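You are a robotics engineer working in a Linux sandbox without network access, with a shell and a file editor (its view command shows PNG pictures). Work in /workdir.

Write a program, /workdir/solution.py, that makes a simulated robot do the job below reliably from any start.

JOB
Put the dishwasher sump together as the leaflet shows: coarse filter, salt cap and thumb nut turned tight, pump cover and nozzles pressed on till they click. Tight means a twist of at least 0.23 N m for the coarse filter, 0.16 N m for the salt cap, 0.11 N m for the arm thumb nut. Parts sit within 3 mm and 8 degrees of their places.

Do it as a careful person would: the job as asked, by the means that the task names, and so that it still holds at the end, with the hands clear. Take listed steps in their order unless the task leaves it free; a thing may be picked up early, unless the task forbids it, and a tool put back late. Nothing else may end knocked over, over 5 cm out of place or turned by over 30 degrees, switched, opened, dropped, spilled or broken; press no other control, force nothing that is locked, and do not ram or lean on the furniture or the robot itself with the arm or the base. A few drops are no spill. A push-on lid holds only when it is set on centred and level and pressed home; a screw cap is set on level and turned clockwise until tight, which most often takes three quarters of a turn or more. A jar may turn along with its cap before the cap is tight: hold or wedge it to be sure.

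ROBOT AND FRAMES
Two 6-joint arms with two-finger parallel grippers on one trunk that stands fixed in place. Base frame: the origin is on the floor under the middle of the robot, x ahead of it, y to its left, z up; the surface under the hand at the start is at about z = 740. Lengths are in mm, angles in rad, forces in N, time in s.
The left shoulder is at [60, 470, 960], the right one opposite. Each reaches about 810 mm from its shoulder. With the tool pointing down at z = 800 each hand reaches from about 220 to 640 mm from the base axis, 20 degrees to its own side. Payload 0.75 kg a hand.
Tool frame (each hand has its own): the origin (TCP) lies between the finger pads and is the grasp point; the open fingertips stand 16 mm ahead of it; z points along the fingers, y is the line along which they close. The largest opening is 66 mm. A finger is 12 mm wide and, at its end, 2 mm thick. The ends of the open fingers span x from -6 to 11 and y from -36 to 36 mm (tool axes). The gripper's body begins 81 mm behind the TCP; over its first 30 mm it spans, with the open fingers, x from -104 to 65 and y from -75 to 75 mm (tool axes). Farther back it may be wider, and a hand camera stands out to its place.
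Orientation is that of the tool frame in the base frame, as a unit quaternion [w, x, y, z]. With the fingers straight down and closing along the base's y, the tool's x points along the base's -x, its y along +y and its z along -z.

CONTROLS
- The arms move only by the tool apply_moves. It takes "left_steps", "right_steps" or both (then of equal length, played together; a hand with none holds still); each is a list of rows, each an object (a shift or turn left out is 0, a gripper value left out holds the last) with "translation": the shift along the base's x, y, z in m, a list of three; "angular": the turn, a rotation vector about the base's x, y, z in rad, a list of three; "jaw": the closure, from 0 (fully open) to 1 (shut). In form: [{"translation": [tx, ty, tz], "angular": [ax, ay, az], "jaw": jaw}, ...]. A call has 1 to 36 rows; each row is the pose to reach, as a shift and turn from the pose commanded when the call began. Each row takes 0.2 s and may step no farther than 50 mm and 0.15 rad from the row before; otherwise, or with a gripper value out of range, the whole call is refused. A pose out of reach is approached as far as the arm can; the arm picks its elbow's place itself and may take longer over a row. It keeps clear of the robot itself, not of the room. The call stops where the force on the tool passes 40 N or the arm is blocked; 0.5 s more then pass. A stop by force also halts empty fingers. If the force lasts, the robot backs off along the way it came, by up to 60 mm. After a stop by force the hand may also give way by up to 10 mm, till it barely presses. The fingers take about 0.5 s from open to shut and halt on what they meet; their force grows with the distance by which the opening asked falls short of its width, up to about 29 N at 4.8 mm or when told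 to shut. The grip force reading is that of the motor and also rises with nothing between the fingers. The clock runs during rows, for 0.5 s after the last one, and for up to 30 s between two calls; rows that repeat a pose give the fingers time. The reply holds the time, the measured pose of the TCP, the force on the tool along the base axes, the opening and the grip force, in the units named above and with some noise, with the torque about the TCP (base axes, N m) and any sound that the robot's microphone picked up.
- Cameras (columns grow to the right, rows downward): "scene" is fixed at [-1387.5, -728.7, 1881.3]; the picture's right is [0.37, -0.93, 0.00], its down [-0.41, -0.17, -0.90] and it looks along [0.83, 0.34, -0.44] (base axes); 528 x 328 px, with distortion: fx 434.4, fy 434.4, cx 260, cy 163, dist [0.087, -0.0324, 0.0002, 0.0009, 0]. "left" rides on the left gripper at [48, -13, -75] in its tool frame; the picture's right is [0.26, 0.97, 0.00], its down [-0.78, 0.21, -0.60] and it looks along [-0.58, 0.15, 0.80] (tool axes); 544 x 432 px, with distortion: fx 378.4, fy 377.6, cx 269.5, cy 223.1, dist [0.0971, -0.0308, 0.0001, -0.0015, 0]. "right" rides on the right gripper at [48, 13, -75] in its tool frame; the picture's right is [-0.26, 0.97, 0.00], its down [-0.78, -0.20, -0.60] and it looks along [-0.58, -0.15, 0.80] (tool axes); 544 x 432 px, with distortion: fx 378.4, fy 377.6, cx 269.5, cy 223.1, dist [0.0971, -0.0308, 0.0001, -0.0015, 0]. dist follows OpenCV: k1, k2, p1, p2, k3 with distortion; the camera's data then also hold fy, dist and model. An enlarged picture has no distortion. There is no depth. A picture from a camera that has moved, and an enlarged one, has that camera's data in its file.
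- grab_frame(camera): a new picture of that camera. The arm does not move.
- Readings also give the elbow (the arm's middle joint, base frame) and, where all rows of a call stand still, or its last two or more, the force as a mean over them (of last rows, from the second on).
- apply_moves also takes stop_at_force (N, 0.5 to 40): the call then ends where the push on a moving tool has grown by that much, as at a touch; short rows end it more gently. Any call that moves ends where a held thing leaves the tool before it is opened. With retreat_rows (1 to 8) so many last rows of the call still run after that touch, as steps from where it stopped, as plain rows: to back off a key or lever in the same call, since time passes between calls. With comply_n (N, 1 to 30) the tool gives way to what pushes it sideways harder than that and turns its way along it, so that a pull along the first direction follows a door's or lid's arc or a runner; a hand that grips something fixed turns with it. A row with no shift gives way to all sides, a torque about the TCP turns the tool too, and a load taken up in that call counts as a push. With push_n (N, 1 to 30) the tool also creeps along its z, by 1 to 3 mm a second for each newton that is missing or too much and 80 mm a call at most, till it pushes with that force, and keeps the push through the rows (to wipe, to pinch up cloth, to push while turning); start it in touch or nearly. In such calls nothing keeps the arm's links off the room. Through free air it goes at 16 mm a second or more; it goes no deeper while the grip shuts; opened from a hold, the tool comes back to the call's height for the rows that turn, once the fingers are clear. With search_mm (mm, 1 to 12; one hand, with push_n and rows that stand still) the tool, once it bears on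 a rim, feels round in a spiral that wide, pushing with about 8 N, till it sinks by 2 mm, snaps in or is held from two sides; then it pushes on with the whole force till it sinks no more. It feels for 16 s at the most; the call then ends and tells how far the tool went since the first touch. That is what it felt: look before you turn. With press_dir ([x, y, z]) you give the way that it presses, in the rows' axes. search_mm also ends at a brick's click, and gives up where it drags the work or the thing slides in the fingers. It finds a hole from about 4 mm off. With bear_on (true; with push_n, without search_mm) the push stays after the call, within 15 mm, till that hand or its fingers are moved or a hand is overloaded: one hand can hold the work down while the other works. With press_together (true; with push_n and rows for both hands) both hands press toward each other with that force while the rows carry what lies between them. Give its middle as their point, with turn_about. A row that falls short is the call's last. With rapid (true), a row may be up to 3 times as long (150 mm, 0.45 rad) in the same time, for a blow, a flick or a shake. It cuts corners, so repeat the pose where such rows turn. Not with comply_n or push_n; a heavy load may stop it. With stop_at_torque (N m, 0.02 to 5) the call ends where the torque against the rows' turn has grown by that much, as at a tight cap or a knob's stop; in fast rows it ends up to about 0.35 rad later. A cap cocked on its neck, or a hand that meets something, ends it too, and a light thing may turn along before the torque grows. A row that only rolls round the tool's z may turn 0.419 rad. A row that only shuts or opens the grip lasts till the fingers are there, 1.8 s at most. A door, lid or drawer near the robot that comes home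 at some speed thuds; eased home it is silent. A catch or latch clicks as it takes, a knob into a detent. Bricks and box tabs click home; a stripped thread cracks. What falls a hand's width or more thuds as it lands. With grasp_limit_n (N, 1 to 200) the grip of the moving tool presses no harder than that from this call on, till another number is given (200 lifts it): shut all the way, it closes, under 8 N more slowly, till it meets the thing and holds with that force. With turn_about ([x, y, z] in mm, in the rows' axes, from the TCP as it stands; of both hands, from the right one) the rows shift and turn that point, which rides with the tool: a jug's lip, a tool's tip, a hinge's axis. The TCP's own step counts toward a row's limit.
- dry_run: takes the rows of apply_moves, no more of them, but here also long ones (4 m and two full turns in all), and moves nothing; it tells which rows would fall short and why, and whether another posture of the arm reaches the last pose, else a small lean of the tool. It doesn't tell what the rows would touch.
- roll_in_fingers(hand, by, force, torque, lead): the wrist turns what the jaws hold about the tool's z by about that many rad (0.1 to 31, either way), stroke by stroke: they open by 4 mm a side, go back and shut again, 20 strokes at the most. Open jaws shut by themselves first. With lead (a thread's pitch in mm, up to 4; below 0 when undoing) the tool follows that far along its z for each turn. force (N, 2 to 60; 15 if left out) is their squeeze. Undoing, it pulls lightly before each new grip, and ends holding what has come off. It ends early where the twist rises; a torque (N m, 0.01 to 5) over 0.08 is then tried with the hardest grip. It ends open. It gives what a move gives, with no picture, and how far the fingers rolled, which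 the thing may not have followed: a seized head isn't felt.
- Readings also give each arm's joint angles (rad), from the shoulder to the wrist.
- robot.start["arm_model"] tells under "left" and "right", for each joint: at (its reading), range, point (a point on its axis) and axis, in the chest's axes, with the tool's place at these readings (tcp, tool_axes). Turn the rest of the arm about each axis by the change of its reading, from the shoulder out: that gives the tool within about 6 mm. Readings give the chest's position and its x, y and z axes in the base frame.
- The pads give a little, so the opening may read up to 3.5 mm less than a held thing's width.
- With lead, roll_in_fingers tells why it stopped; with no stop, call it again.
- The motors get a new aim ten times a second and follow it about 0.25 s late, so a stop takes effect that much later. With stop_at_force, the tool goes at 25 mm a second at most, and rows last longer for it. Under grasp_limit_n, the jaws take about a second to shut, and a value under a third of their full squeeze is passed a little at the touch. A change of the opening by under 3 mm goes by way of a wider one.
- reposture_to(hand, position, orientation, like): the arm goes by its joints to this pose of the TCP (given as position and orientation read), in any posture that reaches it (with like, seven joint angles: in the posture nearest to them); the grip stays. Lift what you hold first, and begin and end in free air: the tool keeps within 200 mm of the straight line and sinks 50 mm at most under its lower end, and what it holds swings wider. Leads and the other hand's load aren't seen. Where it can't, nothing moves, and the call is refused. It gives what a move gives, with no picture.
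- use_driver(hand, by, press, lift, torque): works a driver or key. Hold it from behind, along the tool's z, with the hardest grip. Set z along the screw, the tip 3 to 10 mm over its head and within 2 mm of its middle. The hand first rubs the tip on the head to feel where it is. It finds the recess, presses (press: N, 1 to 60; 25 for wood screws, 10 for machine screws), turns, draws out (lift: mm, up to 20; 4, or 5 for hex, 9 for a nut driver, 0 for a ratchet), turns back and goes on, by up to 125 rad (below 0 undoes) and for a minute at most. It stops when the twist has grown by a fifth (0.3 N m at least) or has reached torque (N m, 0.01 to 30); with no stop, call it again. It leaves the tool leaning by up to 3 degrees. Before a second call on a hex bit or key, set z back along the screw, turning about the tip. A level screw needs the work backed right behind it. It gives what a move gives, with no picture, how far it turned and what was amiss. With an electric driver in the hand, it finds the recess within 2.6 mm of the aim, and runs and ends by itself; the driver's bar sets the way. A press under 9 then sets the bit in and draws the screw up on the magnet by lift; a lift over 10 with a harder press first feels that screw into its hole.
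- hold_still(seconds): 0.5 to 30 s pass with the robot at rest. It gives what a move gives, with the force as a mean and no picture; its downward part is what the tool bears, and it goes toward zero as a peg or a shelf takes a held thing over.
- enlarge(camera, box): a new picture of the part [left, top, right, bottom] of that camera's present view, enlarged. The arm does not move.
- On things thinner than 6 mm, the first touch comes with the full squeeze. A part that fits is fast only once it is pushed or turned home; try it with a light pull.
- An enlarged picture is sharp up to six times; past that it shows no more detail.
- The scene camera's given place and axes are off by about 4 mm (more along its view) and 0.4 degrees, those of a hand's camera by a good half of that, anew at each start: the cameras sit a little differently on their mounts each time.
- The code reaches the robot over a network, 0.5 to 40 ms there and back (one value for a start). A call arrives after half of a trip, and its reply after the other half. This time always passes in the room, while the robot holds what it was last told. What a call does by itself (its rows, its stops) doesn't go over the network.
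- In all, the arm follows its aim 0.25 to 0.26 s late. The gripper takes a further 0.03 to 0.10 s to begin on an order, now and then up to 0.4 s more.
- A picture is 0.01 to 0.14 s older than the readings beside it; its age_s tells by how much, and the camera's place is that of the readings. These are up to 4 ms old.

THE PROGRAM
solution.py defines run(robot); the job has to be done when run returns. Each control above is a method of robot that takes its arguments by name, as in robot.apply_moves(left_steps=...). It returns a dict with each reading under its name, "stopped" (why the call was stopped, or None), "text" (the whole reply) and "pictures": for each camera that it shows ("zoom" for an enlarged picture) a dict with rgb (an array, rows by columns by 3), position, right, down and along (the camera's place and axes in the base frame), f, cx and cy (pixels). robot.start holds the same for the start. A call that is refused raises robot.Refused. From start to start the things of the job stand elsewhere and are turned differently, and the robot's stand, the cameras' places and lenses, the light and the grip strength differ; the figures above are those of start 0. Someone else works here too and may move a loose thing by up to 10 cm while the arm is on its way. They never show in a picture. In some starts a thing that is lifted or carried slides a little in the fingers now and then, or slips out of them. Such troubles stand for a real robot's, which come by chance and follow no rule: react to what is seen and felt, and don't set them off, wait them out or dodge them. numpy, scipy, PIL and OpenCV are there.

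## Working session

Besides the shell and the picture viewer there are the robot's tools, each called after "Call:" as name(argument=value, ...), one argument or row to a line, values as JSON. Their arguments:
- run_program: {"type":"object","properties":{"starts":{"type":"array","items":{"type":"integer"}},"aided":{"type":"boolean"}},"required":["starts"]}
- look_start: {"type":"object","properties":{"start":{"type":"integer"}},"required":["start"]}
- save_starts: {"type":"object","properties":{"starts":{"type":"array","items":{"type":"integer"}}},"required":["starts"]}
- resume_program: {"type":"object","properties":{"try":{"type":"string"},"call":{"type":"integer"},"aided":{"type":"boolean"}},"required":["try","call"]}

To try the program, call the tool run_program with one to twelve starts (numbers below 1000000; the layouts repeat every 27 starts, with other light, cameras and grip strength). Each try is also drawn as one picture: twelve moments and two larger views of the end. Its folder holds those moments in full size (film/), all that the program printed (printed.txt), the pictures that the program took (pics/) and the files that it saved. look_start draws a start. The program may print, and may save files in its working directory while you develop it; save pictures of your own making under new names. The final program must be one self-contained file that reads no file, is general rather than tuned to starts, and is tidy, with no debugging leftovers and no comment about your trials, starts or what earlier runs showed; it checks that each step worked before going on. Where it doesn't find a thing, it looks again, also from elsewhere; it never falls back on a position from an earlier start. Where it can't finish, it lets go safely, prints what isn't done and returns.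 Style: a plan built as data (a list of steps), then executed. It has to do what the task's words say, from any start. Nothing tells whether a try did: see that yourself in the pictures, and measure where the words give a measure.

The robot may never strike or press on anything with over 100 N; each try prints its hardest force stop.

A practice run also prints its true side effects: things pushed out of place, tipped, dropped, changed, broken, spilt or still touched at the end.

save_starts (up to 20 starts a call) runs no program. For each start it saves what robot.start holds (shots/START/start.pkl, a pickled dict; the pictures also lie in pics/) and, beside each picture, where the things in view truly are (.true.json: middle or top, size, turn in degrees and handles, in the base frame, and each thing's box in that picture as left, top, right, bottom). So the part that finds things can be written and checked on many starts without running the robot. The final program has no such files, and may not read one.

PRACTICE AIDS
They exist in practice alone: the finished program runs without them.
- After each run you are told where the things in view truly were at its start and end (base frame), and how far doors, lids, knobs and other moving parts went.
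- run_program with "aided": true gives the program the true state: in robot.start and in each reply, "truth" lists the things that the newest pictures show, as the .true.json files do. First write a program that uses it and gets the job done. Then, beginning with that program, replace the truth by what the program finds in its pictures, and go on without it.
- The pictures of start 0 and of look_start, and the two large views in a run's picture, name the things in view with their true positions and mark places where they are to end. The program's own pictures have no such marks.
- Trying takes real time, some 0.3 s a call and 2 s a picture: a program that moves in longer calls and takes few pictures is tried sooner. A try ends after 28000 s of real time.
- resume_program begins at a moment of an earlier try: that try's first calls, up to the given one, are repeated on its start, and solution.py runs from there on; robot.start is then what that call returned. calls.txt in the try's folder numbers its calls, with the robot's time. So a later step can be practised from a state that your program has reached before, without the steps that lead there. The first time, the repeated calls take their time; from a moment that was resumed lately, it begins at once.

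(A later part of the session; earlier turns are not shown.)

```bash
cd /workdir; cat src/k_skills.py src/g_eyes.py
```

```text
# ---------------------------------------------------------------- taking, setting, pressing, turning

FINGERTIPS = np.array([3.0, 0, 15])


def slack_of(thing):
    """How far a loose part may have moved unseen."""
    return NUDGED if thing.pose()[2, 2] > 0.999 else SLID


class Skills:
    """What a hand can do with a part."""

    def __init__(self, cell):
        self.cell, self.eyes = cell, cell.eyes

    def verify(self, thing, leg):
        """See, with the hand turned as for its grip, that a loose thing is where it is thought to be."""
        leg.hand.opening = leg.grip.opening(leg.way)
        if not self.cell.inspect(leg.hand, thing, slack_of(thing), *bearing(leg.tool(thing))):
            raise Lost(thing)

    def close_on(self, thing, leg, look=True):
        """Come down over a thing and shut the fingers on it."""
        hand, grip = leg.hand, leg.grip
        hand.opening = grip.opening(leg.way)
        top, tips = carry(thing.pose(), thing.shape.skeleton)[:, 2].max(), carry(thing.pose(), (*grip.at, grip.tips))[2]
        hover = np.clip(top - tips + 7, 14, 45)
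        self.cell.travel(hand, shifted(leg.tool(thing), hover * UP), rest=1)
        if look and not self.eyes.sight(hand, self.eyes.zoom(hand, thing), thing, slack_of(thing), 0.3):
            raise Lost(thing)
        tool = leg.tool(thing)
        hand.lower(tool, FINGERTIPS, 1.0, 5)
        miss = carry(tool, FINGERTIPS) - carry(hand.pose(), FINGERTIPS)
        if np.linalg.norm(miss[:2]) > 3.5 or miss[2] < -3.5:
            hand.shunned.append(hand.solve(tool))
            raise Trouble(f"the fingers did not get down round the {thing.name}")
        hand.grip(0.0, 4)
        trace("shut", hand=hand, thing=thing, width=hand.width, expected=grip.width(leg.way), miss=miss)
        if abs(hand.width - grip.width(leg.way) + 0.8) > 3:
            raise Lost(thing)

    def take(self, thing, leg):
        hand, grip = leg.hand, leg.grip
        self.verify(thing, leg)
        self.close_on(thing, leg)
        contact = pose((*grip.at, grip.tips + 2), yaw=leg.way)
        frame = inverse(hand.pose()) @ thing.pose()
        frame[1, 3] -= (frame @ contact)[1, 3]
        thing.put(hand, frame, [1.0, 0.15, 0.7, 0.012, 0.03, 0.02], contact)
        hand.hold(thing)
        self.cell.rise(hand, 25)
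        self.check_hold(hand)
        trace("held", thing=thing, change=deg(twist_of(inverse(frame @ contact) @ thing.frame @ contact)))

    def check_hold(self, hand):
        """Feel and see that the part is still between the fingers, and how it sits there."""
        thing, picture = hand.held, self.eyes.zoom(hand, hand.held, 1.25)
        if hand.robbed:
            raise Lost(thing)
        if self.eyes.sight(hand, picture, thing, SLID, 0.35) is False:
            pivot = pose(FINGERTIPS - 3 * UP, turn((-math.pi / 2, 0, 0)))
            self.eyes.sight_turned(hand, picture, thing, pivot, range(-60, 61, 10), SLID)

    def let_go(self, hand, parent):
        thing = hand.held
        hand.relax()
        thing.hand_to(parent)
        thing.loosen([0.7, 0.7, 1.5, 0.02, 0.02, 0.02])
        hand.held, hand.clicked = None, False
        hand.grip(min(FULL_OPENING, hand.clasp + 10))
        self.cell.rise(hand, 25)

    def set_down(self, hand, spot):
        """Set the held part on the table, without pressing: a light part would spring away."""
        thing = hand.held
        self.cell.travel(hand, shifted(spot @ inverse(thing.frame), 16 * UP), rest=1)
        self.check_hold(hand)
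        goal, foot = shifted(spot @ inverse(thing.frame), 6 * UP), thing.frame[:3, 3]
        hand.lower(goal, foot, 3.0, 2)
        hand.enter(goal, foot, spot[2, 3], spot[2, 3] + 1.8)
        self.let_go(hand, self.eyes.table)
        moved = thing.pose() @ inverse(spot)
        frame = pose((*thing.frame[:2, 3], spot[2, 3] - TABLE), turn(yaw_of(moved) * UP) @ spot[:3, :3])
        thing.put(self.eyes.table, frame, [2, 2, 0.05, 0.001, 0.001, 0.04], pose(axes=frame[:3, :3].T))

    def put_away(self, hand):
        """Stand the held part on the roomiest spot that the hand reaches as it holds it."""
        room, cloud, options = self.cell.room(), self.cell.cloud(hand), []
        for spot, yaw in itertools.product(free_spots(room, hand.held.shape, [hand], math.pi), ALL_ROUND):
            tool = spot @ pose(yaw=yaw) @ inverse(hand.held.frame)
            if hand.reaches(tool) and hand.reaches(shifted(tool, 30 * UP)):
                joints = hand.solve(tool)
                options.append((room.hand_clearance(hand, joints, cloud, 4) - abs(joints[5]), spot @ pose(yaw=yaw)))
        if not options:
            raise Trouble(f"there is no room to put the {hand.held.name} down")
        self.set_down(hand, max(options, key=lambda option: option[0])[1])

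    def approaches(self, hand, step, base, yaw, strays):
        """Time and again, measure the held part and its seat and bring it just over that, but for a stray (mm).
        Yield the attempt's number, the tool's pose there and the height of the seat."""
        thing, seat = hand.held, pose(step.seat, yaw=yaw)

        def tool(height, aside=np.eye(4)):
            return shifted(base.pose() @ seat @ aside, (step.entry + height) * UP) @ inverse(thing.frame)

        upright, wanted = thing.frame, hand.solve(tool(0))
        for attempt, stray in enumerate(strays):
            for _ in range(2):
                self.cell.travel(hand, tool(19))
                if self.eyes.sight_mount(hand, hand.look(), base) is False:
                    raise Lost(base)
                self.check_hold(hand)
                if thing.frame[:3, 2] @ upright[:3, 2] < math.cos(0.22):
                    raise Trouble(f"the {thing.name} has tipped in the fingers")
                if np.linalg.norm(turn_of(inverse(hand.pose()) @ tool(0))) < 0.03:
                    break
            aside = pose(stray * heading(2.1 * attempt), yaw=0.025 * stray * (-1) ** attempt)
            goal = tool(5 if base.parent is self.eyes.table else 9, aside)
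            hand.lower(goal, thing.frame[:3, 3], 0.8, 4)
            yield attempt, goal, (base.pose() @ seat)[2, 3]
            self.cell.rise(hand, 12)
        hand.shunned.append(wanted)
        raise Trouble(f"the {thing.name} does not go on")

    def insert(self, hand, step, base, yaw):
        """Let the held part down onto its seat on the sump, or press it on. Tell how far over the seat it ends."""
        thing, entry = hand.held, step.entry
        for attempt, goal, floor in self.approaches(hand, step, base, yaw, (0, 0, 1.3, 1.3, 1.3, 2.5, 2.5)):
            entered = hand.enter(goal, thing.frame[:3, 3], floor + entry, floor + max(entry - 3.5, 1.5))
            if entered and entry:
                hand.sink(thing.frame[:3, 3], floor - 1, 7)
            trace("entered", thing=thing, entered=entered, entry=entry, clicked=hand.clicked,
                  off=deg(twist_of(inverse(base.pose() @ pose(step.seat, yaw=yaw)) @ thing.pose())))
            over = thing.pose()[2, 3] - floor
            if hand.clicked or entered and (over < step.leeway or attempt > 2) and (not step.click or self.press(hand, floor - 5)):
                return over

    def plug(self, hand, step, arm, yaw):
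        """Press the held nozzle onto its peg. The spray arm spins away from a gentle touch, so the nozzle comes down
        briskly, and is pressed only when the peg is seen to be in it."""
        for attempt, goal, floor in self.approaches(hand, step, arm, yaw, (0,) * 6 + (1,) * 3):
            hand.plunge(goal, hand.held.frame[:3, 3], floor - 7)
            off, share = self.eyes.peg_offset(hand, arm, step.seat)
            trace("plug", clicked=hand.clicked, off=off, share=share, z=hand.held.pose()[2, 3] - floor); trace("truth", thing=hand.held)
            likely = np.linalg.norm(off[:2]) < 1.6 if share > 0.6 else attempt > 3
            if hand.clicked or likely and self.press(hand, floor - 13):
                return

    @staticmethod
    def press(hand, lowest):
        """Push the held part down, harder and harder, till it clicks or has slid off below that height."""
        for _ in range(6):
            if hand.clicked or hand.held.pose()[2, 3] < lowest or hand.steer([hand.joints], 3.0):
                break
            trace("press", clicked=hand.clicked, force=hand.force, z=hand.held.pose()[2, 3])
        return hand.clicked

    @staticmethod
    def stroke(hand, axis, length, shift, twist, felt):
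        """Turn the held part clockwise about an upright axis that shifts so far meanwhile, adding to the twists felt.
        Tell whether it got tight."""
        start, ways = inverse(axis) @ hand.pose(), SINKING
        for angle in np.linspace(0, length, max(4, int(length / 0.2)) + 1)[1:]:
            joints = hand.solve(axis @ pose(shift * angle / length - 0.4 * angle * UP, yaw=-angle) @ start)
            if not np.isfinite(joints).all():
                break
            aims, ways = hand.lead([joints], 2.0, 0.006, ways)
            if hand.play(aims[1:]):
                break
            along = hand.pose()[:3, 2]
            felt.append(hand.torque @ along / along[2])
            trace("turn", angle=math.degrees(angle), felt=felt[-1])
            rise = np.subtract(felt[-3:], np.median([0] * 5 + felt[:-3]))
            if angle > 0.35 and len(rise) == 3 and rise.mean() > twist + 0.09 and rise.min() > 0.7 * twist:
                return True
        return False

    def tighten(self, thing, base, middle, grip, twist):
        """Turn a part, stroke by stroke, till it is felt to be tight in two strokes running. Tell the last hand."""
        router = Router(self.cell.hands, self.cell.room(thing), grip)
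        felt, home = {hand: [] for hand in self.cell.hands}, carry(base.pose(), (*middle, 0))
        tight = unseen = 0
        for _ in range(32):
            hand = thing.parent
            if hand is base:
                leg = router.best_stroke(thing.pose())
                if leg is None:
                    break
                hand, length = leg.hand, -leg.yaw
                self.close_on(thing, leg, look=False)
                hand.hold(thing)
            else:
                length = router.stroke_length(hand, pose(thing.pose()[:3, 3]), hand.pose())
            axis = pose((*carry(base.pose(), (*middle, 0))[:2], thing.pose()[2, 3]))
            trace("stroke", hand=hand, thing=thing, height=axis[2, 3] - TABLE)
            back = np.clip(0.3 * (home - axis[:3, 3]) * (1, 1, 0), -1.2, 1.2)
            tight = tight + 1 if length > 0.1 and self.stroke(hand, axis, max(length, 0.3), back, twist, felt[hand]) else 0
            self.let_go(hand, base)
            thing.put(base, pose((*middle, thing.frame[2, 3]), yaw=yaw_of(thing.frame)), [0.2, 0.2, 1.5, 0.003, 0.003, 0.1])
            base.loosen(NUDGED / 3, pose((*middle, 0)))
            whole = hand.look()
            unseen = 0 if self.eyes.sight(hand, whole, base, NUDGED) else unseen + 1
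            if self.eyes.sight(hand, whole, thing) is False or unseen > 4 or unseen and tight:
                unseen = 0
                base.loosen(2 * NUDGED)
                if self.cell.inspect(hand, base, NUDGED) is False:
                    raise Lost(base)
            trace("truth", thing=thing)
            if tight == 2:
                return hand
        raise Trouble(f"the {thing.name} does not get tight")

    def swing(self, thing, leg, goal):
        """Turn a thing on its seat till it has that yaw there, or the opposite one."""
        hand, base, seat = leg.hand, thing.parent, thing.frame
        self.close_on(thing, leg, look=False)
        self.eyes.sight_spun(hand, hand.look(), thing)
        axis, angle = pose(thing.pose()[:3, 3]), wrap(goal - yaw_of(thing.frame), math.pi)
        hand.hold(thing)
        start = inverse(axis) @ hand.pose()
        path = [hand.solve(axis @ pose(yaw=yaw) @ start) for yaw in np.linspace(0, angle, int(abs(angle) / 0.06) + 3)[1:]]
        hand.follow(list(itertools.takewhile(lambda joints: np.isfinite(joints).all(), path)) or [hand.joints])
        self.let_go(hand, base)
        thing.put(base, pose(seat[:3, 3], yaw=yaw_of(thing.frame)), SPUN)

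    def drag(self, thing, leg, shift):
        """Slide a thing over the table. It sticks and slips, so the pull is raised by small steps."""
        hand, grip = leg.hand, leg.grip
        self.verify(thing, leg)
        self.close_on(thing, leg, look=False)
        hand.hold(thing)
        goal = shifted(hand.pose(), shift)
        stopped = hand.glide(goal, 4)
        for _ in range(9):
            miss = (goal[:3, 3] - hand.pose()[:3, 3]) * (1, 1, 0)
            trace("drag", miss=miss, F=hand.force, lag=np.degrees(hand.aim - hand.joints))
            if stopped or miss @ unit(shift) < 5:
                break
            stopped = hand.steer(hand.line(shifted(hand.pose(), 4 * unit(miss)), 2))
        self.let_go(hand, self.eyes.table)
        x, y, _ = thing.frame[:3, 3]
        thing.put(self.eyes.table, pose((x, y, 0), yaw=yaw_of(thing.frame)), [4, 4, 0.05, 0.001, 0.001, 0.1], pose((*grip.at, 0)))
        self.verify(thing, leg)

# ---------------------------------------------------------------- measuring things in the hands' pictures

TABLE = 740.0
NUDGED = np.array([2.5, 2.5, 0, 0, 0, 0.03])                # how far a thing on the table may have moved unseen
SLID = np.array([1.5, 1.5, 1.5, 0.05, 0.05, 0.05])          # the same for one in the fingers, or just let go of
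SPUN = np.array([0.2, 0.2, 0.1, 0.005, 0.005, 0.08])        # and for the spray arm on its spindle
DIPPED = np.array([0.5, 0.5, 0.5, 0.02, 0.02, 0.03])        # and for that arm while a nozzle bears on it
EXACT = np.array([0.2, 0.2, 0.3, 0.003, 0.003, 0.02])


class Trouble(Exception):
    """Something did not work."""


class Lost(Trouble):
    """A thing is not where it was thought to be."""

    def __init__(self, thing):
        super().__init__(f"the {thing.name} is not where it was")
        self.thing = thing


class Eyes:
    """Keeps the things seen so far and measures them anew."""

    def __init__(self, world):
        self.world, self.things = world, []
        self.table = Thing(world, "table", None, pose((0, 0, TABLE)), [0, 0, 0.5, 0, 0, 0])

    def named(self, name):
        return [thing for thing in self.things if thing.name == name]

    def forget(self, thing):
        self.things = [other for other in self.things if other is not thing]

    @staticmethod
    def fingers(hand):
        """The shapes of a hand's own fingers, with their poses in its camera."""
        return [(shape(hand.width), inverse(hand.camera.frame)) for shape in (finger_shape, knuckle_shape)]

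    def scenery(self, hand, shape, frame, but=None):
        """The fingers and the things that may hide a shape or lie behind it, with their poses in the camera."""
        found, view = self.fingers(hand), inverse(hand.camera.pose())
        middle = carry(frame, shape.middle)
        for thing in self.things:
            there = view @ thing.pose()
            centres = np.array([middle, carry(there, thing.shape.middle)])
            sizes = np.arcsin(np.minimum(np.array([shape.radius, thing.shape.radius]) / np.linalg.norm(centres, axis=1), 1))
            if thing is not but and math.acos(min(1.0, unit(centres[0]) @ unit(centres[1]))) < sizes.sum():
                found.append((thing.shape, there))
        return found

    @staticmethod
    def floor(picture, shape, frame):
        """The covariance of a fit's twists that no number of edges takes away, since the shapes are not exact."""
        middle = carry(frame, shape.middle)
        distance = np.linalg.norm(middle)
        blur = 0.04 + 0.2 * distance / picture.focal[0]
        way = frame[:3, :3].T @ middle / distance
        floor = np.diag(np.square([blur] * 3 + [2 * blur / shape.radius + 0.012 * (shape.radius < 70)] * 3))
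        floor[:3, :3] += np.outer(way, way) * (2 * blur * distance / shape.radius) ** 2
        return adjoint(pose(shape.middle)) @ floor @ adjoint(pose(shape.middle)).T

    def measure(self, hand, picture, thing, slack=np.zeros(6)):
        """Fit a thing in a picture. It may have moved by the slack (six twists) since it was last known."""
        frame, slopes = self.world.between(hand.camera, thing)
        doubt = slopes @ self.world.doubt @ slopes.T + np.diag(np.square(slack)) + self.floor(picture, thing.shape, frame)
        return fit_shape(picture, thing.shape, frame, doubt, self.scenery(hand, thing.shape, frame, thing))

    def accept(self, hand, picture, thing, fit, slack):
        """Take a fit in. The thing counts as moved where the fit is not to be explained otherwise."""
        soften = np.linalg.inv(np.eye(6) + fit.weight @ self.floor(picture, thing.shape, fit.frame))
        weight, pull = soften @ fit.weight, soften @ fit.pull
        expected, slopes = self.world.between(hand.camera, thing)
        doubt, urge = slopes @ self.world.doubt @ slopes.T, weight @ twist_of(inverse(expected) @ fit.frame) + pull
        still, moved = (urge @ spread @ np.linalg.solve(np.eye(6) + weight @ spread, urge)
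                        for spread in (doubt, doubt + np.diag(np.square(slack))))
        thing.loosen(np.multiply(slack, 1 if moved - still > 10 else 0.03))
        self.world.learn(hand.camera, thing, fit.frame, weight, pull)
        return moved - still

    def sight(self, hand, picture, thing, slack=np.zeros(6), enough=0.42):
        """Measure a thing and take that in, if enough of its edges are there. Tell whether they are;
        None if too little of it is in view to tell."""
        fit = self.measure(hand, picture, thing, slack)
        seen = fit.share >= enough and fit.count >= 12
        surprise = self.accept(hand, picture, thing, fit, slack) if seen else 0
        trace("sight", hand=hand, picture=picture, thing=thing, fit=fit, seen=seen, surprise=surprise)
        return seen or (None if fit.count < max(40, 0.8 * thing.shape.radius) else False)

    def sight_mount(self, hand, picture, base):
        """Measure what a part goes on, and what that sits on in turn. Tell whether it is seen."""
        if base.parent is self.table:
            return self.sight(hand, picture, base, NUDGED)
        self.sight(hand, picture, base.parent, NUDGED)
        return self.sight(hand, picture, base, SPUN, 0.6) or self.sight_spun(hand, picture, base)

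    def sight_turned(self, hand, picture, thing, pivot, angles, slack):
        """Measure a thing that may have turned by any of these angles about the z axis of a pivot in its parent."""
        start, options = thing.frame, []
        for angle in sorted(np.radians(angles), key=abs):
            thing.frame = pivot @ pose(yaw=angle) @ inverse(pivot) @ start
            fit = self.measure(hand, picture, thing, slack)
            options.append((fit.share - 0.02 * abs(angle) - 3 / (fit.count + 1), thing.frame))
            if options[-1][0] > 0.7:
                break
        merit, frame = max(options, key=lambda option: option[0])
        thing.frame = start
        if merit < 0.48:
            return False
        thing.put(thing.parent, frame, slack)
        return self.sight(hand, picture, thing)

    def sight_spun(self, hand, picture, thing):
        return self.sight_turned(hand, picture, thing, thing.frame, range(-90, 90, 9), SPUN)

    def peg_offset(self, hand, arm, seat):
        """How far the held nozzle is from a seat on the spray arm, which spins and dips under it, and what share
        of the arm's edges bear that out."""
        picture, level = hand.look(), arm.frame
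        x, y, _ = (inverse(arm.pose()) @ hand.held.pose())[:3, 3]
        arm.frame = level @ pose(yaw=math.atan(y / x)) @ pose(axes=turn((0, math.copysign(0.055, x), 0)))
        fit = self.measure(hand, picture, arm, DIPPED)
        arm.frame = level
        trace("sight", hand=hand, picture=picture, thing=arm, fit=fit, seen=None, surprise=0)
        return (inverse(hand.camera.frame @ fit.frame) @ hand.held.frame)[:3, 3] - seat, fit.share

    def zoom(self, hand, thing, margin=1.5):
        """An enlarged picture of a thing, or the whole view if its middle is not in it."""
        whole = hand.whole
        middle = carry(inverse(hand.camera.pose()) @ thing.pose(), thing.shape.middle)
        if middle[2] < 20 or not whole.holds(whole.project(middle)):
            return hand.look()
        half = np.clip(margin * thing.shape.radius * whole.focal[0] / middle[2], 45, whole.size[1] / 2) * whole.size / whole.size[1]
        centre = np.clip(whole.project(middle), half, whole.size - half)
        return hand.look([int(round(value)) for value in (*(centre - half), *(centre + half))])

    def sight_fingers(self, hand, picture):
        """The dark fingers against what lies behind them tell how the camera sits on its mount."""
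        shape, knuckles = finger_shape(hand.width), knuckle_shape(hand.width)
        prior, slopes = self.world.between(hand.camera, hand)
        frame, stiffness = prior, np.linalg.inv(slopes @ self.world.doubt @ slopes.T)
        for reach in (22, 14, 8, 5, 3):
            outline = Outline(picture, shape, frame, [(knuckles, frame)])
            outline.select(~outline.known)
            inside = cast_all([(shape, frame)], picture.rays(outline.pixels() + outline.normals))[2] >= 0
            outline.change, outline.known = np.where(inside[:, None], -1.0, 1.0) * np.ones(3), np.ones(len(inside), bool)
            fit = outline.adjust(reach, prior, stiffness)
            frame = fit.frame
        trace("fingers", hand=hand, picture=picture, fit=fit)
        if fit.share > 0.5:
            soften = np.linalg.inv(np.eye(6) + fit.weight @ np.diag(np.square([0.2, 0.15, 0.3, 0.003, 0.003, 0.003])))
            self.world.learn(hand.camera, hand, fit.frame, soften @ fit.weight, soften @ fit.pull)
        return fit.share > 0.5
```

View /workdir/m.png

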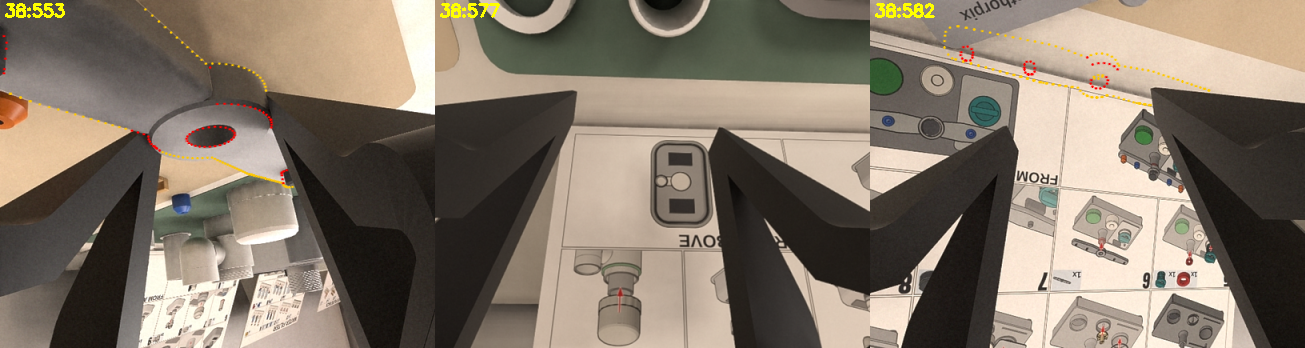

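```bash
cd /workdir; cat src/f_hand.py src/e_world.py src/c_arm.py
```

```text
# ---------------------------------------------------------------- one hand: moving it past the joints' friction

DOWN = np.diag([-1.0, 1.0, -1.0])
FULL_OPENING = 66.0
ROLL = np.array([0, 0, 0, 0, 0, 1.0])
STILL, SINKING = np.zeros(6, int), np.array([0, 1, 0, 0, 0, 0])       # the ways that the joints go


def between_poses(start, end, share):
    axes = turn(share * turn_of(end[:3, :3] @ start[:3, :3].T)) @ start[:3, :3]
    return pose(start[:3, 3] + share * (end[:3, 3] - start[:3, 3]), axes)


class Hand:
    """Poses given to and by a hand are true ones; joints are as the motors read them."""

    STIFFNESS = np.array([135, 265, 227, 75, 70, 8.0]) * 1000       # N mm for a radian
    WIGGLE = 0.026

    def __init__(self, robot, world, side):
        self.robot, self.world, self.side = robot, world, side
        self.arm = Arm(side, robot.start)
        self.errors = np.zeros(6)
        self.slots = world.admit(self, np.radians([1.2, 1.0, 1.0, 2.5, 2.0, 2.8]))
        model = robot.start["arm_model"][side]
        tool = pose(np.add(model["tcp"], robot.start["chest position"]),
                    Rotation.from_matrix(np.transpose(model["tool_axes"])).as_matrix())
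        self.whole = Picture(robot.start["pictures"][side])
        self.mount = inverse(tool) @ self.whole.read
        self.camera = Thing(world, "camera", self, self.mount, [1.6, 1.6, 2.5, 0.004, 0.004, 0.004])
        self.trims, self.opening, self.clicked = np.zeros(3), FULL_OPENING, False
        self.held, self.clasp, self.shunned = None, 0.0, []
        self.note(robot.start)
        self.aim = self.joints
        self.reset()

    def locate(self):
        tool, slopes = self.pose(), np.zeros((6, len(self.world.doubt)))
        slopes[:, self.slots] = np.kron(np.eye(2), tool[:3, :3].T) @ self.arm.slopes(self.joints + self.errors)
        return tool, slopes

    def pose(self):
        return self.arm.tool(self.joints + self.errors)

    def correct(self, change):
        self.errors = self.errors + change

    def solve(self, tool):
        return self.arm.solve(tool) - self.errors

    def reaches(self, tool):
        return self.arm.allows(self.solve(tool))

    def note(self, reply):
        self.reply, self.joints = reply, self.arm.reading(reply)
        self.width = reply[self.side + "_width"]
        self.force = np.array(reply[self.side + "_wrist_force"])
        self.torque = np.array(reply[self.side + "_ft_torque"])

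    def reset(self):
        """Give the arm an absolute aim where it stands, so that its commanded pose is known."""
        self.aim = self.joints + self.lag(self.joints, STILL)
        tool = self.arm.tool(self.aim)
        orientation = np.roll(Rotation.from_matrix(tool[:3, :3]).as_quat(), 1)
        try:
            self.note(self.robot.reposture_to(hand=self.side, position=tool[:3, 3].tolist(), orientation=orientation.tolist()))
        except self.robot.Refused:
            self.aim = self.joints

    def lag(self, joints, ways):
        """How far the aim has to lead each joint that goes up (1), down (-1) or stays (0)."""
        lever = np.linalg.norm(self.arm.frames(joints)[5][:2, 3] - self.arm.shoulder[:2]) / 1000
        middle = np.array([0, -0.1 - 2.65 * lever, -0.39, 0, 0, 0])
        half = np.array([0.14, 0.26 + 1.67 * lever, 0.39, 0.04, 0.1, 0])
        return np.radians(middle + ways * half) + self.trims[ways[1]] * np.eye(6)[1]

    def play(self, aims, openings=None, **options):
        """Send these joint aims as rows, with more rows where they lie far apart. Tell why it stopped, if it did."""
        rows, last = [], self.aim
        for aim, opening in zip(aims, [self.opening] * len(aims) if openings is None else openings):
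            steps = np.array([self.arm.slopes(joints) @ (aim - last) for joints in np.linspace(last, aim, 4)])
            count = int((np.linalg.norm(steps.reshape(4, 2, 3), axis=2) / (42, 0.115)).max()) + 1
            rows += [(last + (aim - last) * (k + 1) / count, opening) for k in range(count)]
            last = aim
        while rows:
            start, steps = self.arm.tool(self.aim), []
            while rows and len(steps) < 36 and (not steps or np.linalg.norm(steps[-1]["angular"]) < 2.2):
                self.aim, self.opening = rows.pop(0)
                tool = self.arm.tool(self.aim)
                steps.append({"translation": ((tool[:3, 3] - start[:3, 3]) / 1000).tolist(),
                              "angular": turn_of(tool[:3, :3] @ start[:3, :3].T).tolist(),
                              "jaw": float(np.clip(1 - self.opening / FULL_OPENING, 0, 1))})
            try:
                self.note(self.robot.apply_moves(**{self.side + "_steps": steps}, **options))
            except self.robot.Refused as refusal:
                self.reset()
                return str(refusal)
            self.clicked |= "heard: snap" in self.reply["text"]
            stopped = self.reply["stopped"] or "out of reach" in self.reply["text"] and "out of reach"
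            if stopped:
                self.reset()
                return stopped
        return None

    def lead(self, path, push=0.0, least=7e-4, ways=STILL):
        """The aims that take the joints along a path, with a push downward (N), and the ways they last go."""
        aims, mark = [], self.joints
        for joints in path:
            moved = abs(joints - mark) > least
            ways, mark = np.where(moved, np.sign(joints - mark), ways).astype(int), np.where(moved, joints, mark)
            if not aims:
                aims.append(self.joints + self.lag(self.joints, ways) + self.pushing(self.joints, push))
            aims.append(joints + self.lag(joints, ways) + self.pushing(joints, push))
        return aims, ways

    def pushing(self, joints, force):
        """How far the aim has to lead the joints for that push downward (N)."""
        return -force * self.arm.slopes(joints)[2] / self.STIFFNESS

    def wiggled(self, aims):
        """The robot lets its joints' aims stray until the tool's turn is half a degree off; a roll clears that."""
        aims = [*aims, aims[-1]]
        return [aim + self.WIGGLE * ROLL * ((len(aims) - k + 1) % 2) for k, aim in enumerate(aims)]

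    def follow(self, path, rest=1):
        """Go along a path of joints in free air, and learn from the miss in height how large the friction is."""
        aims, ways = self.lead(path)
        aims = self.wiggled(aims)
        stopped = self.play(aims + aims[-1:] * rest)
        if rest and not stopped:
            rise = self.arm.slopes(self.joints)[2]
            self.trims[ways[1]] += 0.3 * np.clip(rise @ (path[-1] - self.joints), -3, 3) / rise[1]
        return stopped

    def line(self, tool, step, start=None):
        start = self.pose() if start is None else start
        count = int(math.dist(start[:3, 3], tool[:3, 3]) / step) + 1
        return [self.solve(between_poses(start, tool, (k + 1) / count)) for k in range(count)]

    def glide(self, tool, step=12.0, rest=1):
        return self.follow(self.line(tool, step), rest)

    def steer(self, path, push=0.0, rest=1, **options):
        """Go along a path with the aim leading the joints as it does now, and a further push downward (N)."""
        lead = self.aim - self.joints
        aims = self.wiggled([joints + lead + self.pushing(joints, push) for joints in path])
        return self.play(aims + aims[-1:] * rest, **options)

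    def centred(self, joints, tool, point):
        """These joints, with the light wrist turned so that a point of the tool is over its place in a pose."""
        frame, slopes = self.arm.tool(joints + self.errors), self.arm.slopes(joints + self.errors)[:, 3:]
        shifts = slopes[:2] + np.cross(slopes[3:].T, frame[:3, :3] @ point).T[:2]
        wanted = np.r_[(carry(tool, point) - carry(frame, point))[:2], 20 * turn_of(tool[:3, :3] @ frame[:3, :3].T)]
        return joints + np.r_[0, 0, 0, np.linalg.lstsq(np.vstack([shifts, 20 * slopes[3:]]), wanted, rcond=None)[0]]

    def lower(self, tool, point, tolerance, tries):
        """Come down to a pose from just above, with a point of the tool kept over its place."""
        slack = (self.joints + self.lag(self.joints, SINKING) - self.aim)[1]
        if slack > 0.006:
            self.play([self.aim + (slack - 0.002) * SINKING] * 2)
        due = carry(self.pose(), point)[2]
        for _ in range(tries):
            miss = carry(tool, point) - carry(self.pose(), point)
            trace("lower", miss=miss)
            drop = min(0.0, max(miss[2], 0.6 * miss[2] - 1.5))
            joints = self.solve(shifted(self.pose(), drop * UP))
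            arrived, blocked = miss[2] > -1 and np.linalg.norm(miss[:2]) < tolerance, carry(self.pose(), point)[2] > due + 15
            if arrived or blocked or not np.isfinite(joints).all():
                return
            joints, due = self.centred(joints, tool, point), due + drop
            if self.steer([(self.joints + joints) / 2, joints][int(drop > -5):]):
                return

    def enter(self, tool, point, rim, level):
        """Creep down by the shoulder alone, the wrist keeping a point over its place, past a rim to a level.
        Tell whether it got there."""
        due = carry(self.pose(), point)[2]
        while True:
            height = carry(self.pose(), point)[2]
            trace("enter", over=height - level, behind=height - due, force=self.force, miss=(carry(tool, point) - carry(self.pose(), point))[:2])
            if height <= level or height - due > (7 if height < rim + 2.5 else 14) or self.clicked:
                return height <= level or self.clicked
            step = -2.5 * SINKING / self.arm.slopes(self.joints)[2, 1]
            due -= 2.5
            if self.steer([self.centred(self.joints + step / 2, tool, point) + step / 2]):
                return False

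    def plunge(self, tool, point, level):
        """Come down at one go by the shoulder alone, the wrist keeping a point over its place, toward a level."""
        if not self.steer([self.centred(self.joints, tool, point)]):
            step = (level - carry(self.pose(), point)[2]) * SINKING / self.arm.slopes(self.joints)[2, 1]
            self.steer([self.centred(self.joints + 0.8 * step, tool, point) + 0.2 * step])

    def sink(self, point, floor, patience):
        """Go straight down till a point of the tool is as low as the floor, or trails its aim by the patience (mm)."""
        first, lead, asked = self.pose(), self.aim - self.joints, 0.0
        while True:
            height = carry(self.pose(), point)[2]
            behind = asked - (carry(first, point)[2] - height)
            trace("sink", over=height - floor, behind=behind, force=self.force, aside=(carry(self.pose(), point) - carry(first, point))[:2])
            if height <= floor or behind > patience or self.clicked:
                return
            asked += np.clip(height - floor - behind, 3.5, 14)
            aim = self.solve(shifted(first, -asked * UP)) + lead
            if not np.isfinite(aim).all() or self.play(self.wiggled([aim]) + [aim]):
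                return

    def relax(self):
        """Stop pushing."""
        self.play([self.joints + self.lag(self.joints, STILL)] * 2)

    def hold(self, thing):
        """Count a thing as held from now on."""
        if thing.parent is not self:
            thing.hand_to(self)
        self.held, self.clasp, self.clicked = thing, self.width, False

    @property
    def robbed(self):
        """Whether what it held is gone from between the fingers."""
        return self.held is not None and self.width < self.clasp - 4

    def grip(self, opening, rows=3, **options):
        self.play([self.aim] * rows, [opening] * rows, **options)

    def look(self, box=None):
        """A new picture from this hand, whole or enlarged; it also tells where the joints are just now."""
        if box is None:
            picture = self.whole = Picture(self.robot.grab_frame(camera=self.side)["pictures"][self.side])
        else:
            picture = Picture(self.robot.enlarge(camera=self.side, box=box)["pictures"]["zoom"])
        self.joints = self.arm.solve(picture.read @ inverse(self.mount))
        return picture

# ---------------------------------------------------------------- what is known, and how well (a Kalman filter)

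def adjoint(frame):
    """Turns a twist given in a frame into the same twist in that frame's parent."""
    axes = frame[:3, :3]
    return np.block([[axes, np.cross(np.eye(3), frame[:3, 3]) @ axes], [np.zeros((3, 3)), axes]])


def covariance(spread, about):
    """The covariance of twists that spread so far along and round the axes of a frame."""
    return adjoint(about) @ np.diag(np.square(spread)) @ adjoint(about).T


class World:
    """The joint errors of both arms and the poses of all things, with their common covariance."""

    def __init__(self):
        self.members, self.doubt = [], np.zeros((0, 0))

    def admit(self, member, spread):
        """Take in a member with six unknowns, and tell where they stand among all."""
        self.members.append(member)
        self.doubt = np.pad(self.doubt, (0, 6))
        slots = slice(len(self.doubt) - 6, len(self.doubt))
        self.loosen(slots, spread)
        return slots

    def loosen(self, slots, spread, about=np.eye(4)):
        self.doubt[slots, slots] += covariance(spread, about)

    def between(self, base, thing):
        """A thing's pose in another, and how its twist depends on the unknowns."""
        (here, here_slopes), (there, there_slopes) = base.locate(), thing.locate()
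        frame = inverse(here) @ there
        return frame, there_slopes - adjoint(inverse(frame)) @ here_slopes

    def learn(self, base, thing, frame, weight, pull=np.zeros(6)):
        """Take in a measure of a thing's pose in another; the weight is its inverse covariance."""
        change = np.zeros(len(self.doubt))
        for _ in range(3):
            expected, slopes = self.between(base, thing)
            gain = self.doubt @ slopes.T @ np.linalg.inv(np.eye(6) + weight @ slopes @ self.doubt @ slopes.T)
            step = gain @ (weight @ (twist_of(inverse(expected) @ frame) + slopes @ change) + pull) - change
            for member in self.members:
                member.correct(step[member.slots])
            change += step
        self.doubt -= gain @ weight @ slopes @ self.doubt
        self.doubt = (self.doubt + self.doubt.T) / 2


class Thing:
    """Something with a pose in its parent: the room (None), a hand or another thing."""

    def __init__(self, world, name, parent, frame, spread):
        self.world, self.name, self.parent, self.frame = world, name, parent, frame
        self.slots = world.admit(self, spread)

    @property
    def shape(self):
        return SHAPES[self.name]

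    def locate(self):
        if self.parent is None:
            frame, slopes = self.frame, np.zeros((6, len(self.world.doubt)))
        else:
            frame, slopes = self.parent.locate()
            frame, slopes = frame @ self.frame, adjoint(inverse(self.frame)) @ slopes
        slopes[:, self.slots] += np.eye(6)
        return frame, slopes

    def pose(self):
        return self.frame if self.parent is None else self.parent.pose() @ self.frame

    def correct(self, twist):
        self.frame = self.frame @ nudge(twist)

    def loosen(self, spread, about=np.eye(4)):
        self.world.loosen(self.slots, spread, about)

    def hand_to(self, parent):
        """From now on it rides with another parent."""
        frame, slopes = self.world.between(parent, self)
        mapping = np.eye(len(self.world.doubt))
        mapping[self.slots] = slopes
        self.parent, self.frame, self.world.doubt = parent, frame, mapping @ self.world.doubt @ mapping.T

    def put(self, parent, frame, spread, about=np.eye(4)):
        """Forget where it was: it is about here."""
        self.parent, self.frame = parent, frame
        self.world.doubt[self.slots], self.world.doubt[:, self.slots] = 0, 0
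        self.loosen(spread, about)

# ---------------------------------------------------------------- the arm's geometry

class Arm:
    """Six joints from the shoulder out, counted alike for both sides."""

    LINKS = ((0, 0, 0), (0, 0, 0), (59.55, 0, 300), (0, 0, 200), (0, 0, 100), (0, 0, 104.7))
    AXES = (2, 1, 1, 2, 1, 2)
    FINGERS = 95.0
    LOW = np.array([-2.9, -1.75, 0.48, -2.9, 0.2, -2.98])
    HIGH = np.array([2.9, 1.205, 2.9, 2.9, 2.1, 2.98])

    def __init__(self, side, start):
        self.side = side
        self.signs = np.array([-1, 1, 1, -1, 1, -1]) if side == "left" else np.ones(6)
        self.shoulder = np.round(np.add(start["chest position"], start["arm_model"][side]["point"][1]))

    def frames(self, joints):
        frame, frames = pose(self.shoulder), []
        for link, axis, angle in zip(self.LINKS, self.AXES, joints):
            frame = frame @ pose(link, turn(np.eye(3)[axis] * angle))
            frames.append(frame)
        return frames + [frame @ pose((0, 0, self.FINGERS))]

    def tool(self, joints):
        return self.frames(joints)[-1]

    def slopes(self, joints):
        """The shift of the TCP and the turn of the tool (base axes) for each joint."""
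        frames = self.frames(joints)
        axes = np.array([frame[:3, axis] for frame, axis in zip(frames, self.AXES)])
        levers = frames[-1][:3, 3] - np.array([frame[:3, 3] for frame in frames[:6]])
        return np.c_[np.cross(axes, levers), axes].T

    def solve(self, tool):
        """The joints that put the tool there, elbow up; not numbers where it is out of reach."""
        x, y, z = tool[:3, 3] - (self.LINKS[5][2] + self.FINGERS) * tool[:3, 2] - self.shoulder
        upper, lower = math.hypot(*self.LINKS[2]), self.LINKS[3][2] + self.LINKS[4][2]
        crook = math.atan2(self.LINKS[2][0], self.LINKS[2][2])
        cosine = (x * x + y * y + z * z - upper ** 2 - lower ** 2) / (2 * upper * lower)
        if abs(cosine) > 1:
            return np.full(6, np.nan)
        bend, waist = math.acos(cosine), math.atan2(y, x)
        lean = math.atan2(math.hypot(x, y), z) - math.atan2(lower * math.sin(bend), upper + lower * cosine)
        wrist = (turn((0, 0, waist)) @ turn((0, lean + bend, 0))).T @ tool[:3, :3]
        return np.array([waist, lean - crook, bend + crook, math.atan2(wrist[1, 2], wrist[0, 2]),
                         math.acos(min(1.0, max(-1.0, wrist[2, 2]))), math.atan2(wrist[2, 1], -wrist[2, 0])])

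    def allows(self, joints):
        return bool((joints > self.LOW).all() and (joints < self.HIGH).all())

    def reading(self, reply):
        """The joints of a reply, made finer by its tool position."""
        joints = np.delete(reply[self.side + "_joint angles"], 2) * self.signs
        slopes = self.slopes(joints)[:3]
        miss = reply[self.side + "_position"] - self.tool(joints)[:3, 3]
        return joints + slopes.T @ np.linalg.solve(slopes @ slopes.T + 4e4 * np.eye(3), miss)
```

```bash
cd /workdir; cat src/a_geom.py src/d_parts.py; grep -n "trace\|deg(" src/b_view.py; awk 'length>135{print FILENAME": "FNR": "length}' src/*.py; python3 -m pyflakes --version
```

```text
import itertools
import math
from contextlib import contextmanager
from dataclasses import dataclass, replace
from functools import cache, cached_property, lru_cache
from operator import attrgetter

import cv2
import numpy as np
from scipy.ndimage import maximum_filter
from scipy.spatial import ConvexHull
from scipy.spatial.transform import Rotation

# ---------------------------------------------------------------- poses (4 x 4, mm)

UP = np.array([0.0, 0.0, 1.0])


def turn(vector):
    return cv2.Rodrigues(np.asarray(vector, float))[0]


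def turn_of(matrix):
    return Rotation.from_matrix(matrix[:3, :3]).as_rotvec()


def pose(position=(0, 0, 0), axes=None, yaw=0.0):
    result = np.eye(4)
    result[:3, :3] = turn(UP * yaw) if axes is None else axes
    result[:3, 3] = position
    return result


def inverse(frame):
    return pose(-frame[:3, :3].T @ frame[:3, 3], frame[:3, :3].T)


def carry(frame, points):
    return np.asarray(points, float) @ frame[:3, :3].T + frame[:3, 3]


def nudge(twist):
    """The pose of a shift (first three values) and a turn (last three)."""
    return pose(twist[:3], turn(twist[3:]))


def twist_of(frame):
    return np.r_[frame[:3, 3], turn_of(frame)]


def shifted(frame, shift):
    return pose(frame[:3, 3] + shift, frame[:3, :3])


def yaw_of(frame):
    return math.atan2(frame[1, 0], frame[0, 0])


def wrap(angle, period=2 * math.pi):
    return (angle + period / 2) % period - period / 2


def unit(vectors):
    return vectors / np.maximum(np.linalg.norm(vectors, axis=-1, keepdims=True), 1e-9)


def heading(angle):
    return np.array([math.cos(angle), math.sin(angle), 0.0])


def lying(frame):
    return frame[2, 2] < 0.7


def bearing(tool):
    """The direction toward which a tool leans, and by how much."""
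    azimuth = math.atan2(-tool[0, 1], tool[1, 1])
    return azimuth, math.atan2(tool[:3, 2] @ heading(azimuth), -tool[2, 2])


# ---------------------------------------------------------------- shapes

class Shape:
    """A solid made of turned profiles and convex blocks. It can be ray-cast and lists its edges."""

    def __init__(self):
        self.bands, self.band_colours = np.zeros((0, 6)), np.zeros((0, 3))
        self.circles, self.lines, self.blocks = [], [], []

    def lathe(self, profile, colour, at=(0, 0)):
        """Add a profile of (radius, height[, shade of the band up to here]) turned about the upright axis."""
        for before, here in zip(profile, profile[1:]):
            level = abs(here[0] - before[0]) / math.hypot(here[0] - before[0], here[1] - before[1])
            shade = here[2] if len(here) > 2 else 0.78 + 0.22 * level
            self.bands = np.vstack([self.bands, [*at, *before[:2], *here[:2]]])
            self.band_colours = np.vstack([self.band_colours, np.array(colour) * shade])
        self.circles += [(*at, *point[:2]) for point in profile if point[0] > 0]
        return self

    def block(self, corners, colour, holes=(), shading=0.22):
        """Add the convex hull of these corners, less upright round holes (x, y, radius)."""
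        hull = ConvexHull(corners)
        for face, neighbours in enumerate(hull.neighbors):
            for k, other in enumerate(neighbours):
                if other > face and hull.equations[face, :3] @ hull.equations[other, :3] < 0.9999:
                    self.lines.append(hull.points[np.sort(np.delete(hull.simplices[face], k))])
        planes = np.unique(hull.equations.round(6), axis=0)
        self.blocks.append((planes, np.outer(1 - shading + shading * planes[:, 2], colour), holes))
        return self

    def prism(self, outline, low, high, colour, holes=()):
        return self.block([(x, y, z) for z in (low, high) for x, y in outline], colour, holes)

    def cast(self, origin, rays):
        """Where each ray first meets the solid (in ray lengths; inf if never), and the colour there."""
        depth, colour = np.full(len(rays), np.inf), np.zeros((len(rays), 3))
        with np.errstate(all="ignore"):
            if len(self.bands):
                hits = self._band_hits(origin, rays)
                depth, colour = hits.min(0), self.band_colours[hits.argmin(0)]
            for planes, colours, holes in self.blocks:
                slope = planes[:, :3] @ rays.T
                cross = -(planes[:, :3] @ origin + planes[:, 3])[:, None] / slope
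                entry = np.where(slope < 0, cross, -np.inf)
                hit = entry.max(0)
                good = (hit > 0) & (hit < np.where(slope > 0, cross, np.inf).min(0)) & (hit < depth)
                for x, y, radius in holes:
                    good &= np.hypot(origin[0] + hit * rays[:, 0] - x, origin[1] + hit * rays[:, 1] - y) > radius
                depth[good], colour[good] = hit[good], colours[entry.argmax(0)[good]]
        return depth, colour

    def _band_hits(self, origin, rays):
        x, y, r0, z0, r1, z1 = self.bands.T[:, :, None]
        dx, dy, dz = rays.T
        ox, oy, flat = origin[0] - x, origin[1] - y, (z0 == z1)[:, 0]
        hits = np.full((len(x), len(rays)), np.inf)
        t = (z0[flat] - origin[2]) / dz
        radius = np.hypot(ox[flat] + t * dx, oy[flat] + t * dy)
        hits[flat] = np.where(((radius - r0[flat]) * (radius - r1[flat]) <= 0) & (t > 0), t, np.inf)
        ox, oy, r0, z0, r1, z1 = (value[~flat] for value in (ox, oy, r0, z0, r1, z1))
        flare = (r1 - r0) / (z1 - z0)
        base = r0 + flare * (origin[2] - z0)
        a = dx * dx + dy * dy - (flare * dz) ** 2
        b = ox * dx + oy * dy - base * flare * dz
        root = np.sqrt(b * b - a * (ox * ox + oy * oy - base * base))
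        for t in ((root - b) / a, (-root - b) / a):
            z = origin[2] + t * dz
            hits[~flat] = np.minimum(hits[~flat], np.where(((z - z0) * (z - z1) <= 0) & (t > 0), t, np.inf))
        return hits

    def edges(self, eye, spacing):
        """Points and tangents along all creases and along the outlines seen from the eye."""
        lines, points, tangents = list(self.lines), [], []
        for x, y, r0, z0, r1, z1 in self.bands[self.bands[:, 3] != self.bands[:, 5]]:
            away = math.hypot(eye[0] - x, eye[1] - y)
            touch = r0 + (r1 - r0) / (z1 - z0) * (eye[2] - z0)
            if abs(touch) < away:
                for side in (-1, 1):
                    out = heading(math.atan2(eye[1] - y, eye[0] - x) + side * math.acos(touch / away))
                    lines.append(np.array([(x, y, z0) + r0 * out, (x, y, z1) + r1 * out]))
        for start, end in lines:
            count = int(math.dist(start, end) / spacing + 0.613)
            points.append(start + np.outer((np.arange(count) + 0.5) / max(count, 1), end - start))
            tangents.append(np.tile(unit(end - start), (count, 1)))
        for x, y, radius, z in self.circles:
            angle = np.linspace(0, 2 * math.pi, int(2 * math.pi * radius / spacing) + 4, endpoint=False)
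            out = np.c_[np.cos(angle), np.sin(angle), 0 * angle]
            points.append((x, y, z) + radius * out)
            tangents.append(np.cross(UP, out))
        return np.vstack(points), np.vstack(tangents)

    @cached_property
    def skeleton(self):
        """Points along the creases."""
        return self.edges(np.array([0, 0, 1e4]), 5.0)[0]

    def attitude(self, lean):
        """Its pose when it has tipped over by that much, and rests on the origin."""
        frame = pose(axes=turn((0, lean, 0)))
        return shifted(frame, -np.r_[carry(frame, self.middle)[:2], carry(frame, self.skeleton)[:, 2].min()]) if lean else frame

    def crests(self, frame):
        """The edges that stand out as seen from above when it has this pose: points, and the ways to their high side."""
        eye, up = carry(inverse(frame), 2e4 * UP), frame[2, :3]
        points, tangents = self.edges(eye, 1.5)
        level = abs(tangents @ up) < 0.8
        points = np.tile(points[level], (2, 1))
        ways = np.vstack([side * unit(np.cross(up, tangents[level])) for side in (-1, 1)])
        high, low = (2e4 - self.cast(eye, unit(points + step * ways - eye))[0] - carry(frame, points)[:, 2] for step in (0.02, -0.3))
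        keep = (abs(high) < 1.3) & (low < -2)
        return carry(frame, points[keep]), ways[keep] @ frame[:3, :3].T

    @cached_property
    def middle(self):
        return (self.skeleton.min(0) + self.skeleton.max(0)) / 2

    @cached_property
    def radius(self):
        return np.linalg.norm(self.skeleton - self.middle, axis=1).max()

    @cached_property
    def relief(self):
        """Close points all over the top."""
        low, high = self.skeleton.min(0), self.skeleton.max(0)
        eye = np.array([0, 0, 2e4])
        rays = (np.mgrid[low[0]:high[0]:1.4, low[1]:high[1]:1.4, :1].reshape(3, -1).T - eye) / eye[2]
        depth = self.cast(eye, rays)[0]
        return eye + rays[np.isfinite(depth)] * depth[np.isfinite(depth), None]


def rounded(length, width, radius=0.0, at=(0, 0)):
    """The outline of a rectangle with round corners."""
    return [(at[0] + sx * (length / 2 - radius + radius * math.cos(angle)),
             at[1] + sy * (width / 2 - radius + radius * math.sin(angle)))
            for sx in (-1, 1) for sy in (-1, 1) for angle in np.linspace(0, math.pi / 2, 5 if radius else 1)]


# ---------------------------------------------------------------- the things of the job (mm, from their feet)

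DECK, GREY = 46.0, (160, 160, 160)
FILTER_NECK, SALT_NECK, PUMP_WELL, SPINDLE, PIN = (-68, -8), (86, -32), (10, -44), (10, 34), (-96, 44)
INNER_PEG, OUTER_PEG, BLADE = 60.0, 106.0, 12.5


def sump_shape():
    grey, holes = GREY, [(*FILTER_NECK, 23.2), (*SALT_NECK, 19.8)]
    shape = Shape().prism(rounded(240, 150, 10.2), 41.2, DECK, grey, holes)
    shape.prism(rounded(228.6, 138.8, 2), 3.6, 41.2, np.multiply(grey, 0.75), holes)
    shape.lathe([(26, DECK), (26, 56.5), (23.2, 56.5, 1.08), (23.2, 7, 0.55), (0, 7, 0.35)], grey, FILTER_NECK)
    shape.lathe([(23.8, DECK), (23.8, 61.7), (19.8, 61.7, 1.08), (19.8, 35, 0.55), (0, 35, 0.4)], grey, SALT_NECK)
    shape.lathe([(21.5, DECK), (21.5, 55.8, 0.55), (19.3, 55.8, 0.72), (19.3, DECK + 0.1, 0.35),
                 (2, DECK + 0.1, 0.8), (2, 61.4, 0.7), (0, 61.4, 1.3)], grey, PUMP_WELL)
    shape.lathe([(17.9, DECK), (13.4, 55, 0.88), (13.4, 84, 0.88), (6.9, 84, 1), (6.9, 116.3, 0.85), (0, 116.3, 1.05)],
                grey, SPINDLE)
    shape.lathe([(2.7, DECK), (2.7, 56.8), (0, 56.8, 1.1)], grey, PIN)
    for y in (-60, 60):
        shape.prism(rounded(76, 4.4, 0, (-68, y)), DECK, 50.2, grey)
    return shape


def rest_shape():
    wood = (205, 160, 100)
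    shape = Shape().prism(rounded(34, 66), 0, 3, np.multiply(wood, 0.85))
    for x in (-14.1, 14.1):
        shape.prism(rounded(5.8, 66, 0, (x, 0)), 3, 9, wood)
    return shape


def screen_shape():
    mesh, holes = (135, 135, 130), [(0, -8, 26.8), (-28, 44, 3.9)]
    shape = Shape().prism(rounded(84, 128, 8), 0, 2.2, mesh, holes)
    for x, y, radius in holes:
        shape.lathe([(radius, 2.2), (radius, 0)], mesh, (x, y))
    return shape.prism(rounded(32, 8, 0, (10, 42)), 2.2, 20, (70, 72, 75))


def spray_arm_shape():
    grey, chamfer = (198, 196, 193), 1.8
    shape = Shape().lathe([(18.7, 0), (18.7, 11.8, 0.85), (17.9, 12.6, 0.95), (7.4, 12.6, 0.95), (7.4, 0, 0.5)], grey)
    outline = np.array([(12, 12.4), (45.1, 15.5), (116.5, 10.8), (121.5, 5.5)])
    inset = outline - chamfer * np.array([(0, 1), (0, 1), (0.5, 1), (1, 0.5)])
    layers = ((0, inset), (chamfer, outline), (BLADE - chamfer, outline), (BLADE, inset))
    for side in (-1, 1):
        corners = [(side * x, edge * y, z) for z, layer in layers for x, y in layer for edge in (-1, 1)]
        shape.block(corners, np.multiply(grey, 0.95), shading=0)
        for peg in (INNER_PEG, OUTER_PEG):
            shape.lathe([(3.95, BLADE), (3.95, 18.2, 1), (3.15, 19, 1), (0, 19, 1)], (80, 82, 88), (side * peg, 0))
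    return shape


def round_shape(colour, *profile):
    return Shape().lathe(profile, colour)


def nozzle_shape(colour, height):
    return round_shape(colour, (8, 0), (8, height - 4, 0.75), (4.5, height, 0.9), (1.55, height, 1), (0, height, 0.25))


def finger_shape(opening):
    shape = Shape()
    for side in (-1, 1):
        tip = [(x, side * (opening / 2 + y), 15.65) for x in (-1.64, 8.39) for y in (0, 1.8)]
        root = [(x, side * (opening / 2 + y), -42) for x in (-21.7, 19.95) for y in (5.5, 27.1)]
        shape.block(tip + root, (45, 45, 45))
    return shape


def knuckle_shape(opening):
    shape, profile = Shape(), ((17, -36), (26, -46), (28, -56), (22, -72), (-30, -72), (-30, -45))
    for side in (-1, 1):
        shape.block([(x, side * (opening / 2 + y), z) for x, z in profile for y in (6, 27)], (45, 45, 45))
    return shape


SHAPES = {
    "sump": sump_shape(),
    "seal rest": rest_shape(),
    "seal": round_shape((40, 40, 38), *[(28.4 + round(2 * math.sin(k * math.pi / 4), 6),
                                         2 - round(2 * math.cos(k * math.pi / 4), 6), 1) for k in range(9)]),
    "impeller": round_shape((215, 200, 155), (17, 0), (17, 1.7, 0.8), (16.1, 2.55, 1), (6.5, 2.55, 0.8), (6.5, 25.4, 0.8),
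                            (5.9, 26, 0.85), (2.85, 26, 0.85), (2.85, 1, 0.4)),
    "flat screen": screen_shape(),
    "pump cover": round_shape((228, 226, 218), (25.4, 0), (25.4, 28.9, 0.82), (24, 30.3, 0.92), (8.5, 30.3, 1),
                              (8.5, 32, 0.9), (0, 32, 1)),
    "fine filter": round_shape((225, 225, 215), (22.8, 0), (22.8, 58, 0.9), (19.8, 58, 1), (19.8, 2, 0.6), (0, 2, 0.3)),
    "salt cap": round_shape((80, 165, 80), (28.2, 0), (28.2, 17.5, 0.7), (27, 19, 0.8), (0, 19, 1)),
    "bearing ring": round_shape((200, 60, 50), (13.8, 0), (13.8, 9, 0.7), (7.4, 9, 1), (7.4, 0, 0.5)),
    "coarse filter": round_shape((40, 135, 130), (18.5, 0), (18.5, 45.3, 0.6), (25.6, 45.3, 0.6), (25.6, 51.2, 0.8),
                                 (16, 51.2, 1), (16, 2, 0.5)).prism(rounded(44, 8), 51.2, 65, (40, 135, 130)),
    "spray arm": spray_arm_shape(),
    "thumb nut": round_shape((95, 96, 98), (14.8, 0), (14.8, 15, 0.55), (13.1, 17, 0.7), (0, 17, 1)),
    "blue nozzle": nozzle_shape((55, 100, 190), 15),
    "orange nozzle": nozzle_shape((250, 140, 50), 19),
}

# By how much a part has tipped when it lies on its side.
LEANS = {"impeller": 1.99, "coarse filter": 1.415,
         **dict.fromkeys(("pump cover", "fine filter", "thumb nut", "blue nozzle", "orange nozzle"), math.pi / 2)}
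src/f_hand.py: 181: 145
src/f_hand.py: 201: 140
src/k_skills.py: 146: 136
src/w_plan.py: 111: 147
python3.13: No module named pyflakes
```

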